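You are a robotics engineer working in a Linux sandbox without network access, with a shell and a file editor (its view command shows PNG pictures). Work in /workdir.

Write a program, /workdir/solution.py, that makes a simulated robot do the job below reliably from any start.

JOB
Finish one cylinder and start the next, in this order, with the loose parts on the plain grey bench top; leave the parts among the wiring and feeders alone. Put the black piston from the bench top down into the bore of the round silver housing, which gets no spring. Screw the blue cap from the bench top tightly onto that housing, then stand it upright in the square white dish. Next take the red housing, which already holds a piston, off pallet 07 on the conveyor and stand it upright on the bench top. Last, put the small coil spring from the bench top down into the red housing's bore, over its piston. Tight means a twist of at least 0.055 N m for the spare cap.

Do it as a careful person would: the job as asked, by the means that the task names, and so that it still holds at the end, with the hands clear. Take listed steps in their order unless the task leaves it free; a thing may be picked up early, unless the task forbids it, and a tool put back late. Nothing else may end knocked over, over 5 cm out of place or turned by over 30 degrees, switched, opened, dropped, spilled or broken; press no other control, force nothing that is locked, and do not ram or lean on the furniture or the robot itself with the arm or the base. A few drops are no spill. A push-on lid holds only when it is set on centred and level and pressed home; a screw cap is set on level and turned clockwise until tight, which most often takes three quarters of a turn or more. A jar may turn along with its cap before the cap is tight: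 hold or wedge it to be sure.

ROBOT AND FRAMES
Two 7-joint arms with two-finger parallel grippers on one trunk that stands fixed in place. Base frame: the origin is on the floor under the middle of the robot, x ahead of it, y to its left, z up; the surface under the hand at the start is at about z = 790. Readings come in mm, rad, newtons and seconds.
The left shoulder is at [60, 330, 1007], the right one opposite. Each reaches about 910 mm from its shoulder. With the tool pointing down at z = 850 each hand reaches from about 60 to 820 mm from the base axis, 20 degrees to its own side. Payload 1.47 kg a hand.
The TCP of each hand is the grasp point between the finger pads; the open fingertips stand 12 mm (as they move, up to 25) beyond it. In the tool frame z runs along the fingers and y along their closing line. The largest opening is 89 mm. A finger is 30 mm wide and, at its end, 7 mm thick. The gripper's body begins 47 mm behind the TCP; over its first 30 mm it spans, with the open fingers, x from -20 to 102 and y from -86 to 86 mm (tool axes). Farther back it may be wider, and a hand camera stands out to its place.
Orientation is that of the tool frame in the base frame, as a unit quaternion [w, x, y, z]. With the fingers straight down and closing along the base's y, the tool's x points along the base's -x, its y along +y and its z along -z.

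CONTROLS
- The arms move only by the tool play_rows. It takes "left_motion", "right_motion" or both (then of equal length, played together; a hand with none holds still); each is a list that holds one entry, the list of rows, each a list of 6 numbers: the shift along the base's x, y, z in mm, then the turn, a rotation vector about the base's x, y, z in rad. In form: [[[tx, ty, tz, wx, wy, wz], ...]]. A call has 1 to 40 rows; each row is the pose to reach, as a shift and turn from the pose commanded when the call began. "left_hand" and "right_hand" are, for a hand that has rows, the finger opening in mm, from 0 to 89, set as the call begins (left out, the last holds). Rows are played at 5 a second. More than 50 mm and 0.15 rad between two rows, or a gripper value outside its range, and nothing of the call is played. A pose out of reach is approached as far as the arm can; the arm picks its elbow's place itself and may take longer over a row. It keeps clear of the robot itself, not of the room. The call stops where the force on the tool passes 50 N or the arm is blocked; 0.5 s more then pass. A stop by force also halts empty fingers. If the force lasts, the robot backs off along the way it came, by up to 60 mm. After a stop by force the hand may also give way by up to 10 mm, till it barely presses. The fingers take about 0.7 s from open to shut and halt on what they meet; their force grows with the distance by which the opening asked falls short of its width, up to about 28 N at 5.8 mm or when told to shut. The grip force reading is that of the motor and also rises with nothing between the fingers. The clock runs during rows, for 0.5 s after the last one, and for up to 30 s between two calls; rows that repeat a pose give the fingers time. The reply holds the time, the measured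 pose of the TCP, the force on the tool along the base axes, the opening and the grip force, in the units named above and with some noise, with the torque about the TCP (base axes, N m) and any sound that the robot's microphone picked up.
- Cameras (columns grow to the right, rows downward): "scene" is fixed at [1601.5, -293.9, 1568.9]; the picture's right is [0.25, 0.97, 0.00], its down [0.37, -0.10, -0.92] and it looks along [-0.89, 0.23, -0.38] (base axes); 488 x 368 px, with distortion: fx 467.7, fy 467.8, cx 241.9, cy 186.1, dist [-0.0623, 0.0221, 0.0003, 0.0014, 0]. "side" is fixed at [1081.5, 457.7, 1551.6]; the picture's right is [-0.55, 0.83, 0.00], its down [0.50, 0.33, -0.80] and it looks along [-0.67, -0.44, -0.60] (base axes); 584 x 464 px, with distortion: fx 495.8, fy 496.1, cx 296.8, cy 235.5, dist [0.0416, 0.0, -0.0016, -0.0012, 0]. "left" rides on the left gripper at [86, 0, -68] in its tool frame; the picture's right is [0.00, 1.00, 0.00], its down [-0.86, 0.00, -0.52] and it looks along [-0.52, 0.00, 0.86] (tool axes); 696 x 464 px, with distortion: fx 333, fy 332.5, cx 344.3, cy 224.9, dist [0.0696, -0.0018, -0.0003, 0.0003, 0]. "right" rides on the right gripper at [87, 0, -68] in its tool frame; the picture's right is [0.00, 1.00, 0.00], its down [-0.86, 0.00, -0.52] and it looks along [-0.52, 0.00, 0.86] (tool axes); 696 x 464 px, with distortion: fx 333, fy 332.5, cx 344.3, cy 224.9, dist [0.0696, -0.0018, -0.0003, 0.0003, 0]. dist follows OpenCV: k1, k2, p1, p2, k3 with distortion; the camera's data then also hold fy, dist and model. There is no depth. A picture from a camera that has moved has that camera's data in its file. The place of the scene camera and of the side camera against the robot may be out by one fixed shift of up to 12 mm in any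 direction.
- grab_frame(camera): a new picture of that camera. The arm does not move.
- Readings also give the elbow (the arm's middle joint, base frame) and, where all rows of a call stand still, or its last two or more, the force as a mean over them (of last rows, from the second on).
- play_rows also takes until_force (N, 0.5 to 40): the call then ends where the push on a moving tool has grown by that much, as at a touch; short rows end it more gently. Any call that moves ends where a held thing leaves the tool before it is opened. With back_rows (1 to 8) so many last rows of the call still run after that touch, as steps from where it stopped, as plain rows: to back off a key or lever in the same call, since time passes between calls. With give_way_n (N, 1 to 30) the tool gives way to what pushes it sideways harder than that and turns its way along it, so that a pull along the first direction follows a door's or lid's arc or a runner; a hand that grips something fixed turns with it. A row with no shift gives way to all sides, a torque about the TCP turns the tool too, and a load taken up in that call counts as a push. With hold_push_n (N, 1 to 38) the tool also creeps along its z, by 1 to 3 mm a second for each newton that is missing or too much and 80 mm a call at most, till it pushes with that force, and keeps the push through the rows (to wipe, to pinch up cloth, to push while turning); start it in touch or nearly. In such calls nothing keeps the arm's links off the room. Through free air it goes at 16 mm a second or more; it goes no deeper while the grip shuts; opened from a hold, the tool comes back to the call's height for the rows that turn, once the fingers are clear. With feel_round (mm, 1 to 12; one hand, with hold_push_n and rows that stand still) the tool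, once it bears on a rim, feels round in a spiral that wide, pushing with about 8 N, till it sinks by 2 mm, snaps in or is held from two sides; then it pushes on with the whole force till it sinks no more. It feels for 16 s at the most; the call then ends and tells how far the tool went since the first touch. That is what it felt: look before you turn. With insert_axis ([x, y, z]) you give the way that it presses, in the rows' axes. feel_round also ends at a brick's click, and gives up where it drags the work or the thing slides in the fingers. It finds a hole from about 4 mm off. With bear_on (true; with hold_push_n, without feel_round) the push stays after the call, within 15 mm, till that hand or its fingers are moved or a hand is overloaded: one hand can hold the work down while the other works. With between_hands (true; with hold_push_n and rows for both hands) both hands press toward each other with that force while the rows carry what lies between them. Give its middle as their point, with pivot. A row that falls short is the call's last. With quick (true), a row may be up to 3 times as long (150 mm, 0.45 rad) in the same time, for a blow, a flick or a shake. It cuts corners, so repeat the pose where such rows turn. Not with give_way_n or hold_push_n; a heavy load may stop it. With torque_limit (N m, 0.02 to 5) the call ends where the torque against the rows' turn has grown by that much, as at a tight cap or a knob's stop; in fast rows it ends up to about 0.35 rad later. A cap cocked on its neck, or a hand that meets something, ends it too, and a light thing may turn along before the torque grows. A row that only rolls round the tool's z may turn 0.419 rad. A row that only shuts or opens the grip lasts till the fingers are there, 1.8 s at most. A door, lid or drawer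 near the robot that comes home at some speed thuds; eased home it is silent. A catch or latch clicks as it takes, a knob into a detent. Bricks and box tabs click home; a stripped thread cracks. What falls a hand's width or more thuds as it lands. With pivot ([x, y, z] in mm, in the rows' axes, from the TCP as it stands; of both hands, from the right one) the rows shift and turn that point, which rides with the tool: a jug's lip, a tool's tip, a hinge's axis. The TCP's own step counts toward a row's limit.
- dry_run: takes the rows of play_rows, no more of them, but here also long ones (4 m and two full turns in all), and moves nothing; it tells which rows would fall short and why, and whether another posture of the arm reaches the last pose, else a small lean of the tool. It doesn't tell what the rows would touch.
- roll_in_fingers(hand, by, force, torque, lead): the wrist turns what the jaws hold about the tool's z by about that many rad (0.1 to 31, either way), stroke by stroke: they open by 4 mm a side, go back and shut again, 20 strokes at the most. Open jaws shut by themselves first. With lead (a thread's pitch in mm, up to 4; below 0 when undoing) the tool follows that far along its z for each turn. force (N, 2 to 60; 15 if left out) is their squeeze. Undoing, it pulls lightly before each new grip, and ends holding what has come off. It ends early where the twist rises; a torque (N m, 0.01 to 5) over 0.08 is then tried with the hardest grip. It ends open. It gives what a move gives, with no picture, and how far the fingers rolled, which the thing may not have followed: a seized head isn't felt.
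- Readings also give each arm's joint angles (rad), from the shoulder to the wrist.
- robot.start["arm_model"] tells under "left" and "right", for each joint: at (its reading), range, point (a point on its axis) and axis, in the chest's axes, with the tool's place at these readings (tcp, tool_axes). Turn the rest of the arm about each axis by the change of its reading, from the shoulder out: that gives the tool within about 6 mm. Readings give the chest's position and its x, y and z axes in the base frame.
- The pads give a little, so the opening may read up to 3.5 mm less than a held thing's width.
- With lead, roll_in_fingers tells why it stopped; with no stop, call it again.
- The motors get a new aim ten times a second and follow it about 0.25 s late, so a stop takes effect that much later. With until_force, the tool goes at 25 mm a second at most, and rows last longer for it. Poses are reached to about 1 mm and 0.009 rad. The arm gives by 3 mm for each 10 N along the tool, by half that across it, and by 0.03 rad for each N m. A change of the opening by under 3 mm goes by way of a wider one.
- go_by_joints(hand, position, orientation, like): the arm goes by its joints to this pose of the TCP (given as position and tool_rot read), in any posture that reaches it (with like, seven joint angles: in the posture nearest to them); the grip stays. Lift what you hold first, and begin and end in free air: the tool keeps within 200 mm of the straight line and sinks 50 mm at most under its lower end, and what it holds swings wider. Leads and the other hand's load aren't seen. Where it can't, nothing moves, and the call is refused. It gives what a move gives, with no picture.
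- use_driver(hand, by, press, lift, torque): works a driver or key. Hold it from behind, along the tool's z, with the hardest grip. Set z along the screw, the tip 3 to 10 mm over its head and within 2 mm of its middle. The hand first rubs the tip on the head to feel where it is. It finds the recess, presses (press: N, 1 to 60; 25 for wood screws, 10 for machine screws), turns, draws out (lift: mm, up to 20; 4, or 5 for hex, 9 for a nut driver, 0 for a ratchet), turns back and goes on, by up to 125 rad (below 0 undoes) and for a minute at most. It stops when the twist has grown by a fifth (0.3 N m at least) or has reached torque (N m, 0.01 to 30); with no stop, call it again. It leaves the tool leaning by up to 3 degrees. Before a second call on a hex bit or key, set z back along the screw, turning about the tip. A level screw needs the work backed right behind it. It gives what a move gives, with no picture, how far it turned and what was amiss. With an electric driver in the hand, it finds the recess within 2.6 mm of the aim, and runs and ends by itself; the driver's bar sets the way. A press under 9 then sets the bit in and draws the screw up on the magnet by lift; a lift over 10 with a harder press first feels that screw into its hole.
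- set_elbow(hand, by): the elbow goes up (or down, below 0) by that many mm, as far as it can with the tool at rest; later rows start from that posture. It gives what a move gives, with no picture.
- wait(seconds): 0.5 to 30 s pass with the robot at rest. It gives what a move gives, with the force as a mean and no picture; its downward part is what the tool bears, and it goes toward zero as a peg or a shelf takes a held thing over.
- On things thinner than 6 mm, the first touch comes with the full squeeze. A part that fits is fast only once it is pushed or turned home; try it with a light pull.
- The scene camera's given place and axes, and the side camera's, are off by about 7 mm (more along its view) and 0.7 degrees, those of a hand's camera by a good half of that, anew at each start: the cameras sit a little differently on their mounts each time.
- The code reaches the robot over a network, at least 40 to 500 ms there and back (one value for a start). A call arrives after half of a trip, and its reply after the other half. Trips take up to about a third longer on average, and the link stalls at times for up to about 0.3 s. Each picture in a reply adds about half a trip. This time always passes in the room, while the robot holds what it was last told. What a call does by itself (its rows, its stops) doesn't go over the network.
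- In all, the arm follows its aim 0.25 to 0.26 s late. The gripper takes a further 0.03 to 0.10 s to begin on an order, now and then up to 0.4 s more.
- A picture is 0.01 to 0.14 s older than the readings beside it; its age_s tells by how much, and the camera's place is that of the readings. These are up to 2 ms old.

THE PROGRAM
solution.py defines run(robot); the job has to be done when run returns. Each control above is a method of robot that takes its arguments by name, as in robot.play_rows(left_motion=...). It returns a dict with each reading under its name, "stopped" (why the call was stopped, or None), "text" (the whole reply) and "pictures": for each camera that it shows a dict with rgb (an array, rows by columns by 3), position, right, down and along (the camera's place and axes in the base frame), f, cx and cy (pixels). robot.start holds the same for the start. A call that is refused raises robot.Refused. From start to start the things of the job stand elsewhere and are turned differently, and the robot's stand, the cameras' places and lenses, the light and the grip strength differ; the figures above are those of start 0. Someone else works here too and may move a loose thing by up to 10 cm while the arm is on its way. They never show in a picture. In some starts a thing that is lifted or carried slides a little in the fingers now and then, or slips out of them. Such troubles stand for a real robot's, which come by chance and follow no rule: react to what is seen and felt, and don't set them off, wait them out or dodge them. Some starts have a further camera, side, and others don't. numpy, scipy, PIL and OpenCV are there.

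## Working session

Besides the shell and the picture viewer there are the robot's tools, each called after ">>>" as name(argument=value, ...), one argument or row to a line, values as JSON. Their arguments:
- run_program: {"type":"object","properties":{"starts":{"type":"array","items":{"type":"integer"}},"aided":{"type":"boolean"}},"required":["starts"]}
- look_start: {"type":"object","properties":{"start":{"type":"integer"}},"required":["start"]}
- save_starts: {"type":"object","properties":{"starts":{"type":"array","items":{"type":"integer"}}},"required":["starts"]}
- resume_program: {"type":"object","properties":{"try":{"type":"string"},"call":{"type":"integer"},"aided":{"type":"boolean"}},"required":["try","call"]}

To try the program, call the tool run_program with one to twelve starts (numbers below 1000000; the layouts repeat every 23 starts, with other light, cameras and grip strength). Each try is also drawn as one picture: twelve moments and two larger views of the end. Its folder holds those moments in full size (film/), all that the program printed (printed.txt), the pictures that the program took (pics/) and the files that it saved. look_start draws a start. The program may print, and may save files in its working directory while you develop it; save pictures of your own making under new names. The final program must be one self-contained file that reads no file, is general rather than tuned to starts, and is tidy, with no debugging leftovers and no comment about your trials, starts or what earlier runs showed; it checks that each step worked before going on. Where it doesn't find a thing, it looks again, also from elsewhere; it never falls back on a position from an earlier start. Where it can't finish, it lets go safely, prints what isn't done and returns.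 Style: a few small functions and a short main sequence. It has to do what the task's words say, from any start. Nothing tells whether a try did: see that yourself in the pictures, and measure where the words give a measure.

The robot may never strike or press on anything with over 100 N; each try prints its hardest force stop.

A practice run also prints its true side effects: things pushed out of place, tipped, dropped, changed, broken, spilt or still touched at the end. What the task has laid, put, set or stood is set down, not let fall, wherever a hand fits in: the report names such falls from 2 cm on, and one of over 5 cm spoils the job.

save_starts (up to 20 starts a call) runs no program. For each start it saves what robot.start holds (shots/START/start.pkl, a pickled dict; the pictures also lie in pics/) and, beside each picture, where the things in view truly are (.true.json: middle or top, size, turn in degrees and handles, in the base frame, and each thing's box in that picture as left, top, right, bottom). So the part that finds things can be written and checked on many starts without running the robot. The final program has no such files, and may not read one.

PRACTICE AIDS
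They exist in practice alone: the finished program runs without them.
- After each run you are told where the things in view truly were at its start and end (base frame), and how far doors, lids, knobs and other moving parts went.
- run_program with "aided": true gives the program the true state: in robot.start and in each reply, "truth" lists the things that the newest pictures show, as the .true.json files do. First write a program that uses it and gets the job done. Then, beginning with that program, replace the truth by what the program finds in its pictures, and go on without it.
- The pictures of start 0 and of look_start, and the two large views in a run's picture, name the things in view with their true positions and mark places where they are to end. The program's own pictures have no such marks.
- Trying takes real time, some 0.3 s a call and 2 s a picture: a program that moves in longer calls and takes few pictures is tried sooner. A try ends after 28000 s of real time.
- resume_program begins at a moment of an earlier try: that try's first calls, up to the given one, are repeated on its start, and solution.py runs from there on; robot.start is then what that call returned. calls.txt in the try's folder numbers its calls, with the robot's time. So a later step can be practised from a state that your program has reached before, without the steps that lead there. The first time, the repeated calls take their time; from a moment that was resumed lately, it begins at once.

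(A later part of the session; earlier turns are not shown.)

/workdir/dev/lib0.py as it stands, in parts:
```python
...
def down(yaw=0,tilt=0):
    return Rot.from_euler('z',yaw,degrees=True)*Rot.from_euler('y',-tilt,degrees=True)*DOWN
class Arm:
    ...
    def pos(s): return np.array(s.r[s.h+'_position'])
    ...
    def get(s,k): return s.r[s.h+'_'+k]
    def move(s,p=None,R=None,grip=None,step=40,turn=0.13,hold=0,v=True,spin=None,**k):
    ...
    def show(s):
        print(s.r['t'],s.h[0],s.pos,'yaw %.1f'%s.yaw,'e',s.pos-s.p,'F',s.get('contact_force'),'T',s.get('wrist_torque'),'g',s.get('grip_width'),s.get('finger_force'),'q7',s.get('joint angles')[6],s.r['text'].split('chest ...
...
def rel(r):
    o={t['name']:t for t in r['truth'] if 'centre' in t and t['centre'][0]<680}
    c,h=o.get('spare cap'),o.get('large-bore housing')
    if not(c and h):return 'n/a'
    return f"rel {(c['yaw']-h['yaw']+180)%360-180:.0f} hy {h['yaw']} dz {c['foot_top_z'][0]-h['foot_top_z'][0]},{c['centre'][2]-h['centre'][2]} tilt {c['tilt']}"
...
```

>>> resume_program(
  try="runs/011_start1",
  call=117,
  aided=true,
)

```text
start 1: the program ran to its end; ended at 330 s after 81 calls; force stops 0; side effects: housing silver is still touched; spare cap is still touched; picture: runs/013_start1/film.png
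truly, at the start (base frame, mm): large piston middle [462.0, 229.0, 802.0], turned 8.0 degrees; housing silver top [585.0, 139.0, 793.0], turned -46.0 degrees; large-bore housing middle [585.0, 139.0, 802.0], turned -124.0 degrees; weighing dish top [606.0, -42.0, 793.0], turned -167.0 degrees; large-bore housing middle [792.0, 413.0, 973.0], turned -100.0 degrees; assembly bench top top [480.0, -350.0, 790.0], turned -90.0 degrees; coil spring middle [556.0, 269.0, 798.0], turned -44.0 degrees; housing red top [792.0, 413.0, 964.0], turned -90.0 degrees; small piston middle [465.0, -70.0, 802.0], turned -90.0 degrees; spare cap middle [450.0, 30.0, 794.0], turned -90.0 degrees
truly, at the end (base frame, mm): large piston middle [427.0, 176.0, 802.0], turned 13.0 degrees; housing silver top [449.0, 29.0, 947.0], turned -94.0 degrees; large-bore housing middle [449.0, 29.0, 956.0], turned -172.0 degrees; weighing dish top [606.0, -42.0, 793.0], turned -167.0 degrees; large-bore housing middle [792.0, 413.0, 973.0], turned -100.0 degrees; assembly bench top top [480.0, -350.0, 790.0], turned -90.0 degrees; coil spring middle [556.0, 269.0, 798.0], turned -44.0 degrees; housing red top [792.0, 413.0, 964.0], turned -90.0 degrees; spare cap middle [450.0, 31.0, 973.0], turned 39.0 degrees; small piston middle [465.0, -70.0, 802.0], turned -90.0 degrees; weighing dish middle [606.0, -42.0, 795.0], turned -167.0 degrees; stray cap middle [826.0, -19.0, 794.0], turned -90.0 degrees
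 -42.7 z 1000.3 [ 0.02  0.01 -0.3 ] rel 161 hy -172.0 dz 25.0,16.0 tilt 0 
-25 yaw -67.7 z 1000.2 [0.   0.01 0.  ] rel 136 hy -172.0 dz 25.0,16.0 tilt 0 
-25 yaw -92.4 z 1000.1 [ 0.   0.  -0.5] rel 111 hy -172.0 dz 25.0,17.0 tilt 0 
-25 yaw -117.6 z 1000.3 [-0.02 -0.05 -0.4 ] rel 86 hy -172.0 dz 25.0,16.0 tilt 0 
-25 yaw -142.6 z 1000.1 [-0.02  0.04  0.5 ] rel 61 hy -172.0 dz 25.0,17.0 tilt 0 
-25 yaw -167.6 z 1000.6 [ 0.03 -0.01 -0.2 ] rel 36 hy -172.0 dz 25.0,16.0 tilt 0 
-25 yaw 167.6 z 1000.8 [ 0.   -0.03 -0.7 ] rel 11 hy -172.0 dz 25.0,17.0 tilt 0 
210 yaw 7.5 z 1000.0 [-0.02 -0.01 -0.1 ] rel -149 hy -172.0 dz 25.0,17.0 tilt 0 
lift [-0.3, 0.1, -0.6] rel -149 hy -172.0 dz 33.0,24.0 tilt 0 
50 yaw 7.3 z 1007.9 [-0.01 -0.02 -0.2 ] rel -149 hy -172.0 dz 32.0,24.0 tilt 0 
set [449.1  29.8 999.4] rel -149 hy -172.0 dz 25.0,16.0 tilt 0
-25 yaw -17.5 z 999.5 [ 0.   -0.02  1.1 ] rel -174 hy -172.0 dz 25.0,16.0 tilt 0 
-25 yaw -42.6 z 999.5 [-0.03  0.01  0.1 ] rel 161 hy -172.0 dz 25.0,16.0 tilt 0 
-25 yaw -67.6 z 999.8 [ 0.02 -0.01 -0.1 ] rel 136 hy -172.0 dz 25.0,16.0 tilt 0 
-25 yaw -92.4 z 999.9 [ 0.02  0.04 -0.3 ] rel 111 hy -172.0 dz 25.0,16.0 tilt 0 
-25 yaw -117.3 z 999.9 [ 0.   -0.04 -1.3 ] rel 86 hy -172.0 dz 25.0,18.0 tilt 0 
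-25 yaw -142.4 z 999.6 [-0.01 -0.04  0.6 ] rel 61 hy -172.0 dz 25.0,16.0 tilt 0 
-25 yaw -167.5 z 999.5 [-0.01 -0.01 -0.4 ] rel 36 hy -172.0 dz 25.0,17.0 tilt 0 
-25 yaw 167.5 z 999.5 [-0.01 -0.05 -0.3 ] rel 11 hy -172.0 dz 25.0,16.0 tilt 0 
210 yaw 7.5 z 999.6 [-0.05 -0.04  0.1 ] rel -149 hy -172.0 dz 25.0,16.0 tilt 0 
lift [-0.3, -0.6, 0.4] rel -149 hy -172.0 dz 32.0,23.0 tilt 0 
50 yaw 7.5 z 1006.7 [-0.01 -0.02 -0.1 ] rel -149 hy -172.0 dz 32.0,23.0 tilt 0 
set [448.5  30.  998.5] rel -149 hy -172.0 dz 25.0,16.0 tilt 0
-25 yaw -17.5 z 998.6 [0.01 0.   0.1 ] rel -174 hy -172.0 dz 25.0,17.0 tilt 0 
-25 yaw -42.5 z 998.7 [-0.01  0.    0.2 ] rel 161 hy -172.0 dz 25.0,17.0 tilt 0 
-25 yaw -67.6 z 998.8 [0.   0.01 0.4 ] rel 136 hy -172.0 dz 25.0,17.0 tilt 0 
-25 yaw -92.6 z 998.9 [-0.02 -0.01  0.2 ] rel 111 hy -172.0 dz 25.0,17.0 tilt 0 
-25 yaw -117.3 z 998.6 [-0.03  0.04 -0.3 ] rel 86 hy -172.0 dz 25.0,17.0 tilt 0 
-25 yaw -142.4 z 998.4 [ 0.   -0.02  0.1 ] rel 61 hy -172.0 dz 25.0,17.0 tilt 0 
-25 yaw -167.5 z 998.4 [0.02 0.   0.3 ] rel 36 hy -172.0 dz 25.0,17.0 tilt 0 
-25 yaw 167.6 z 998.3 [ 0.05 -0.01  0.  ] rel 11 hy -172.0 dz 25.0,17.0 tilt 0 
210 yaw 7.5 z 998.5 [-0.02 -0.01 -0.6 ] rel -149 hy -172.0 dz 25.0,17.0 tilt 0
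```

```bash
cd /workdir; cut -c1-150 $(ls -d runs/* | tail -1)/printed.txt | head -32
```

```text
-5 yaw 175.1 z 999.5 [ 0.17 -0.2  -0.2 ] rel -12 hy -163.0 dz 21.0,12.0 tilt 0 
-10 yaw 164.6 z 999.7 [ 0.28 -0.31  0.6 ] rel -12 hy -169.0 dz 22.0,13.0 tilt 0 
-20 yaw 144.7 z 999.8 [ 0.2  -0.19 -0.7 ] rel -11 hy -173.0 dz 22.0,13.0 tilt 0 
2 yaw 146.5 z 999.7 [-0.03  0.06 -0.2 ] rel -10 hy -172.0 dz 21.0,12.0 tilt 0 
2 yaw 148.8 z 999.8 [-0.04  0.07  0.28] rel -8 hy -172.0 dz 21.0,13.0 tilt 0 
2 yaw 150.7 z 999.8 [-0.03  0.05  0.35] rel -6 hy -172.0 dz 21.0,13.0 tilt 0 
2 yaw 153.0 z 999.8 [-0.03  0.03 -0.12] rel -4 hy -172.0 dz 21.0,13.0 tilt 0 
60 yaw -147.0 z 1000.4 [-0.01 -0.01  0.2 ] rel 56 hy -172.0 dz 22.0,13.0 tilt 0 
lift [0.2, -0.2, 0.3] rel 56 hy -172.0 dz 30.0,21.0 tilt 0 
50 yaw -97.2 z 1008.1 [ 0.01 -0.02  0.3 ] rel 106 hy -172.0 dz 30.0,21.0 tilt 0 
set [ 449.6   29.3 1002.6] rel 106 hy -172.0 dz 25.0,16.0 tilt 0
-25 yaw -122.1 z 1002.8 [ 0.04 -0.01  0.3 ] rel 81 hy -172.0 dz 25.0,16.0 tilt 0 
-25 yaw -147.4 z 1003.1 [-0.01  0.01 -0.1 ] rel 56 hy -172.0 dz 26.0,17.0 tilt 0 
-25 yaw -172.3 z 1002.9 [ 0.03 -0.01  0.5 ] rel 31 hy -172.0 dz 26.0,17.0 tilt 0 
-25 yaw 162.8 z 1002.7 [ 0.01  0.01 -0.4 ] rel 6 hy -172.0 dz 25.0,16.0 tilt 0 
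-25 yaw 137.8 z 1003.3 [0.   0.01 0.6 ] rel -19 hy -172.0 dz 26.0,17.0 tilt 0 
-25 yaw 112.7 z 1003.4 [0.01 0.03 0.  ] rel -44 hy -172.0 dz 26.0,17.0 tilt 0 
-25 yaw 88.1 z 1003.2 [ 0.01 -0.02  0.4 ] rel -69 hy -172.0 dz 26.0,17.0 tilt 0 
-25 yaw 62.9 z 1003.0 [-0.02 -0.01  0.6 ] rel -94 hy -172.0 dz 26.0,17.0 tilt 0 
210 yaw -87.2 z 1002.8 [-0.01 -0.03 -0.5 ] rel 116 hy -172.0 dz 25.0,16.0 tilt 0 
lift [0.3, 0.1, -0.4] rel 116 hy -172.0 dz 33.0,24.0 tilt 0 
50 yaw -37.3 z 1010.9 [ 0.   0.  -0.5] rel 166 hy -172.0 dz 34.0,25.0 tilt 0 
set [ 449.9   29.1 1001.7] rel 166 hy -172.0 dz 25.0,16.0 tilt 0
-25 yaw -62.2 z 1001.4 [ 0.02 -0.03  0.3 ] rel 141 hy -172.0 dz 25.0,16.0 tilt 0 
-25 yaw -87.2 z 1001.6 [-0.05 -0.02  1.3 ] rel 116 hy -172.0 dz 25.0,16.0 tilt 0 
-25 yaw -112.2 z 1001.7 [0.   0.01 0.1 ] rel 91 hy -172.0 dz 25.0,16.0 tilt 0 
-25 yaw -137.3 z 1001.6 [-0.04 -0.03 -0.5 ] rel 66 hy -172.0 dz 25.0,16.0 tilt 0 
-25 yaw -162.1 z 1001.6 [0. 0. 0.] rel 41 hy -172.0 dz 25.0,16.0 tilt 0 
-25 yaw 172.9 z 1002.0 [ 0.   -0.04  0.  ] rel 16 hy -172.0 dz 25.0,17.0 tilt 0 
-25 yaw 147.8 z 1001.7 [ 0.   0.  -0.2] rel -9 hy -172.0 dz 25.0,16.0 tilt 0 
-25 yaw 122.9 z 1001.6 [ 0.   -0.01 -0.8 ] rel -34 hy -172.0 dz 25.0,16.0 tilt 0 
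210 yaw -27.1 z 1001.4 [0.01 0.03 0.4 ] rel 176 hy -172.0 dz 25.0,16.0 tilt 0 
```

```bash
cd /workdir; cat > solution.py <<'E'
import sys; sys.path.insert(0,'/workdir/dev')
from lib0 import *
def run(robot):
    L=Arm(robot,'left')
    robot.grab_frame(camera='left')
    p0=np.array([585,139.,848])
    def seton(off,yaw):
        L.move(p0+[off[0],off[1],0],v=False)
        L.move(None,down(yaw),v=False)
        L.move(L.p-[0,0,12],step=1,until_force=3,v=False)
        o={t['name']:t for t in L.r['truth'] if 'centre' in t and t['centre'][0]<680}
        print('set',off,yaw,L.pos,rel(L.r),o['spare cap']['centre'],o['large-bore housing']['centre'])
        p0[:2]=o['large-bore housing']['centre'][:2]
        L.move(L.p+[0,0,8],step=3,v=False)
    L.move(L.p+[0,0,8],step=3,v=False)
    for y in [280,260,240,220,200,180,160,140]: seton((0,0),y)
    for off in [(1,0),(2,0),(3,0),(0,1),(0,2),(0,-1),(0,-2)]: seton(off,160)
E
```

```text
(no output)
```

>>> resume_program(
  try="runs/007_start1",
  call=19,
  aided=true,
)

```text
start 1: the program ran to its end; ended at 121 s after 62 calls; force stops 0; side effects: spare cap is still touched; picture: runs/014_start1/film.png
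truly, at the start (base frame, mm): large piston middle [462.0, 229.0, 802.0], turned 8.0 degrees; housing silver top [585.0, 139.0, 793.0], turned -46.0 degrees; large-bore housing middle [585.0, 139.0, 802.0], turned -124.0 degrees; weighing dish top [606.0, -42.0, 793.0], turned -167.0 degrees; large-bore housing middle [792.0, 413.0, 973.0], turned -100.0 degrees; assembly bench top top [480.0, -350.0, 790.0], turned -90.0 degrees; coil spring middle [556.0, 269.0, 798.0], turned -44.0 degrees; housing red top [792.0, 413.0, 964.0], turned -90.0 degrees; small piston middle [465.0, -70.0, 802.0], turned -90.0 degrees; spare cap middle [450.0, 30.0, 794.0], turned -90.0 degrees
truly, at the end (base frame, mm): large piston middle [427.0, 176.0, 802.0], turned 13.0 degrees; housing silver top [590.0, 140.0, 801.0], turned -166.0 degrees; large-bore housing middle [590.0, 140.0, 810.0], turned 116.0 degrees; weighing dish top [606.0, -42.0, 793.0], turned -167.0 degrees; large-bore housing middle [792.0, 413.0, 973.0], turned -100.0 degrees; assembly bench top top [480.0, -350.0, 790.0], turned -90.0 degrees; coil spring middle [556.0, 269.0, 798.0], turned -44.0 degrees; housing red top [792.0, 413.0, 964.0], turned -90.0 degrees; spare cap middle [590.0, 140.0, 824.0], turned 150.0 degrees; weighing dish middle [606.0, -42.0, 795.0], turned -167.0 degrees; small piston middle [465.0, -70.0, 802.0], turned -90.0 degrees; stray cap middle [826.0, -19.0, 794.0], turned -90.0 degrees; small piston middle [792.0, 413.0, 976.0], turned -90.0 degrees; carrier pallet middle [848.0, 447.0, 944.0], turned -90.0 degrees
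set (0, 0) 280 [584.6 138.5 840.6] rel 34 hy -124.0 dz 22.0,14.0 tilt 0 [585.0, 138.0, 816.0] [585.0, 138.0, 802.0]
set (0, 0) 260 [585.4 138.6 840.6] rel 34 hy -144.0 dz 22.0,13.0 tilt 0 [585.0, 138.0, 816.0] [585.0, 139.0, 803.0]
set (0, 0) 240 [585.3 138.8 840.5] rel 34 hy -164.0 dz 22.0,13.0 tilt 0 [585.0, 139.0, 816.0] [585.0, 139.0, 803.0]
set (0, 0) 220 [584.6 138.8 840.6] rel 34 hy 176.0 dz 22.0,13.0 tilt 0 [585.0, 139.0, 816.0] [585.0, 139.0, 803.0]
set (0, 0) 200 [585.4 139.2 840.4] rel 34 hy 156.0 dz 22.0,13.0 tilt 0 [585.0, 139.0, 816.0] [585.0, 139.0, 803.0]
set (0, 0) 180 [585.  139.2 840.5] rel 34 hy 136.0 dz 22.0,13.0 tilt 0 [585.0, 139.0, 816.0] [585.0, 139.0, 803.0]
set (0, 0) 160 [584.8 139.2 840.7] rel 34 hy 116.0 dz 22.0,13.0 tilt 0 [585.0, 139.0, 816.0] [585.0, 139.0, 803.0]
set (0, 0) 140 [585.  138.4 840.6] rel 34 hy 96.0 dz 22.0,13.0 tilt 1 [585.0, 139.0, 816.0] [585.0, 139.0, 803.0]
set (1, 0) 160 [586.  139.5 840.6] rel 34 hy 116.0 dz 22.0,13.0 tilt 0 [586.0, 140.0, 816.0] [586.0, 140.0, 803.0]
set (2, 0) 160 [587.8 139.7 840.6] rel 34 hy 116.0 dz 22.0,13.0 tilt 0 [588.0, 140.0, 816.0] [588.0, 140.0, 803.0]
set (3, 0) 160 [591.5 140.4 840.5] rel 34 hy 116.0 dz 22.0,13.0 tilt 0 [591.0, 140.0, 816.0] [591.0, 140.0, 803.0]
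set (0, 1) 160 [590.8 140.2 840.7] rel 35 hy 115.0 dz 22.0,13.0 tilt 1 [591.0, 140.0, 816.0] [591.0, 141.0, 803.0]
set (0, 2) 160 [591.2 143.5 840.3] rel 34 hy 116.0 dz 22.0,13.0 tilt 0 [591.0, 144.0, 816.0] [591.0, 144.0, 803.0]
set (0, -1) 160 [591.2 143.2 840.6] rel 35 hy 115.0 dz 22.0,13.0 tilt 0 [591.0, 143.0, 816.0] [591.0, 143.0, 803.0]
set (0, -2) 160 [590.8 141.  840.5] rel 34 hy 116.0 dz 22.0,13.0 tilt 0 [591.0, 141.0, 816.0] [591.0, 141.0, 803.0]
```

```bash
cd /workdir; cat > solution.py <<'E'
import sys; sys.path.insert(0,'/workdir/dev')
from lib0 import *
def run(robot):
    L=Arm(robot,'left')
    robot.grab_frame(camera='left')
    def ob(): return {t['name']:t for t in L.r['truth'] if 'centre' in t and t['centre'][0]<680}
    def free(a):
        L.move(L.p-[0,0,4],step=2,v=False)
        L.move(spin=a,v=False)
        L.move(L.p+[0,0,4],step=2,v=False)
        p=L.pos
        L.move(L.p+[0,0,8],step=3,v=False)
        print('   free',p,rel(L.r))
        return p
    p0=free(25)
    for off,dy in [((0,0),-70),((0,0),-70),((1,0),0),((1.7,0),0),((2.5,0),0),((0,1),0),((0,1.7),0),((0,-2.5),0),((3.5,0),0)]:
        L.move(p0+[off[0],off[1],8],spin=dy,v=False)
        L.move(L.p-[0,0,12],step=1,until_force=3,v=False);o=ob()
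        print('set',off,L.pos-p0,rel(L.r),o['spare cap']['centre'],o['large-bore housing']['centre'])
        if L.pos[2]>p0[2]+1.5:
            L.move(L.p+[0,0,6],v=False); continue
        L.move(L.p-[0,0,4],step=2,v=False)
        L.move(spin=-65,v=False);print('   turned',rel(L.r),L.get('contact_force'),L.get('wrist_torque'))
        L.move(L.p+[0,0,4],step=2,v=False)
        p0=free(70)
E
```

```text
(no output)
```

>>> resume_program(
  try="runs/007_start1",
  call=19,
  aided=true,
)

```text
start 1: the program ran to its end; ended at 171 s after 86 calls; force stops 0; side effects: spare cap is still touched; picture: runs/015_start1/film.png
truly, at the start (base frame, mm): large piston middle [462.0, 229.0, 802.0], turned 8.0 degrees; housing silver top [585.0, 139.0, 793.0], turned -46.0 degrees; large-bore housing middle [585.0, 139.0, 802.0], turned -124.0 degrees; weighing dish top [606.0, -42.0, 793.0], turned -167.0 degrees; large-bore housing middle [792.0, 413.0, 973.0], turned -100.0 degrees; assembly bench top top [480.0, -350.0, 790.0], turned -90.0 degrees; coil spring middle [556.0, 269.0, 798.0], turned -44.0 degrees; housing red top [792.0, 413.0, 964.0], turned -90.0 degrees; small piston middle [465.0, -70.0, 802.0], turned -90.0 degrees; spare cap middle [450.0, 30.0, 794.0], turned -90.0 degrees
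truly, at the end (base frame, mm): large piston middle [427.0, 176.0, 802.0], turned 13.0 degrees; housing silver top [591.0, 141.0, 801.0], turned -72.0 degrees; large-bore housing middle [591.0, 141.0, 810.0], turned -150.0 degrees; weighing dish top [606.0, -42.0, 793.0], turned -167.0 degrees; large-bore housing middle [792.0, 413.0, 973.0], turned -100.0 degrees; assembly bench top top [480.0, -350.0, 790.0], turned -90.0 degrees; coil spring middle [556.0, 269.0, 798.0], turned -44.0 degrees; housing red top [792.0, 413.0, 964.0], turned -90.0 degrees; spare cap middle [591.0, 141.0, 823.0], turned -161.0 degrees; weighing dish middle [606.0, -42.0, 795.0], turned -167.0 degrees; small piston middle [465.0, -70.0, 802.0], turned -90.0 degrees; stray cap middle [826.0, -19.0, 794.0], turned -90.0 degrees; small piston middle [792.0, 413.0, 976.0], turned -90.0 degrees; carrier pallet middle [848.0, 447.0, 944.0], turned -90.0 degrees
   free [584.8 139.3 840.5] rel 37 hy -102.0 dz 21.0,13.0 tilt 0
set (0, 0) [ 0.2 -0.1  0.2] rel 36 hy -171.0 dz 22.0,13.0 tilt 0 [585.0, 139.0, 816.0] [585.0, 139.0, 803.0]
   turned rel -8 hy 168.0 dz 21.0,13.0 tilt 0 [-0.5, 0.0, 5.5] [0.03, -0.07, 0.03]
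   free [584.3 139.3 839.9] rel -8 hy -123.0 dz 21.0,13.0 tilt 0
set (0, 0) [0.1 0.1 0. ] rel -8 hy 168.0 dz 21.0,12.0 tilt 0 [584.0, 139.0, 815.0] [584.0, 140.0, 803.0]
   turned rel -11 hy 106.0 dz 21.0,13.0 tilt 0 [-0.7, -1.6, 6.1] [-0.06, 0.07, 0.04]
   free [584.2 139.2 839.8] rel -10 hy 175.0 dz 21.0,12.0 tilt 0
set (1, 0) [ 0.6 -0.4  0.1] rel -10 hy 175.0 dz 21.0,12.0 tilt 0 [585.0, 139.0, 815.0] [585.0, 139.0, 803.0]
   turned rel -11 hy 111.0 dz 21.0,13.0 tilt 0 [0.2, -0.3, 5.2] [0.0, 0.04, 0.06]
   free [585.1 139.4 840.7] rel -12 hy -179.0 dz 21.0,13.0 tilt 0
set (1.7, 0) [ 2.5  0.4 -1.1] rel -12 hy -179.0 dz 21.0,12.0 tilt 0 [587.0, 140.0, 815.0] [587.0, 140.0, 803.0]
   turned rel -12 hy 116.0 dz 21.0,13.0 tilt 0 [-0.8, -0.7, 6.9] [-0.05, 0.06, -0.04]
   free [587.  139.  839.5] rel -11 hy -175.0 dz 22.0,13.0 tilt 0
set (2.5, 0) [ 1.8 -0.5  0.3] rel -11 hy -175.0 dz 21.0,12.0 tilt 0 [589.0, 138.0, 815.0] [589.0, 138.0, 803.0]
   turned rel -12 hy 121.0 dz 21.0,13.0 tilt 0 [0.7, -1.0, 5.4] [-0.08, -0.01, -0.01]
   free [588.9 138.8 839.6] rel -12 hy -169.0 dz 21.0,13.0 tilt 0
set (0, 1) [0.3 1.1 0.1] rel -12 hy -169.0 dz 21.0,12.0 tilt 0 [589.0, 140.0, 815.0] [589.0, 140.0, 803.0]
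   turned rel -11 hy 125.0 dz 21.0,13.0 tilt 0 [-0.6, -0.2, 6.0] [0.03, -0.03, 0.02]
   free [588.8 140.4 839.6] rel -11 hy -165.0 dz 21.0,12.0 tilt 0
set (0, 1.7) [ 0.   1.9 -0.1] rel -11 hy -165.0 dz 21.0,12.0 tilt 0 [589.0, 142.0, 815.0] [589.0, 142.0, 803.0]
   turned rel -12 hy 131.0 dz 21.0,13.0 tilt 0 [0.2, 1.1, 5.5] [-0.02, -0.02, 0.01]
   free [588.5 142.8 840.2] rel -11 hy -160.0 dz 21.0,13.0 tilt 0
set (0, -2.5) [ 0.2 -2.4 -0.8] rel -11 hy -160.0 dz 21.0,13.0 tilt 0 [589.0, 140.0, 815.0] [589.0, 140.0, 802.0]
   turned rel -11 hy 135.0 dz 21.0,13.0 tilt 0 [-0.1, -0.2, 5.2] [-0.04, -0.04, 0.02]
   free [588.  140.8 839.2] rel -11 hy -155.0 dz 21.0,13.0 tilt 0
set (3.5, 0) [ 3.  -0.6  0.2] rel -11 hy -155.0 dz 21.0,12.0 tilt 0 [591.0, 140.0, 815.0] [591.0, 140.0, 803.0]
   turned rel -11 hy 140.0 dz 21.0,13.0 tilt 0 [-0.5, 0.2, 5.9] [-0.09, 0.05, 0.01]
   free [591.  140.8 839.4] rel -11 hy -150.0 dz 22.0,13.0 tilt 0
```

```bash
cd /workdir; cut -c1-150 $(ls -d runs/* | tail -1)/printed.txt | head -5
```

```text
   free [584.8 139.3 840.5] rel 37 hy -102.0 dz 21.0,13.0 tilt 0
set (0, 0) [ 0.2 -0.1  0.2] rel 36 hy -171.0 dz 22.0,13.0 tilt 0 [585.0, 139.0, 816.0] [585.0, 139.0, 803.0]
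   turned rel -8 hy 168.0 dz 21.0,13.0 tilt 0 [-0.5, 0.0, 5.5] [0.03, -0.07, 0.03]
   free [584.3 139.3 839.9] rel -8 hy -123.0 dz 21.0,13.0 tilt 0
set (0, 0) [0.1 0.1 0. ] rel -8 hy 168.0 dz 21.0,12.0 tilt 0 [584.0, 139.0, 815.0] [584.0, 140.0, 803.0]
```

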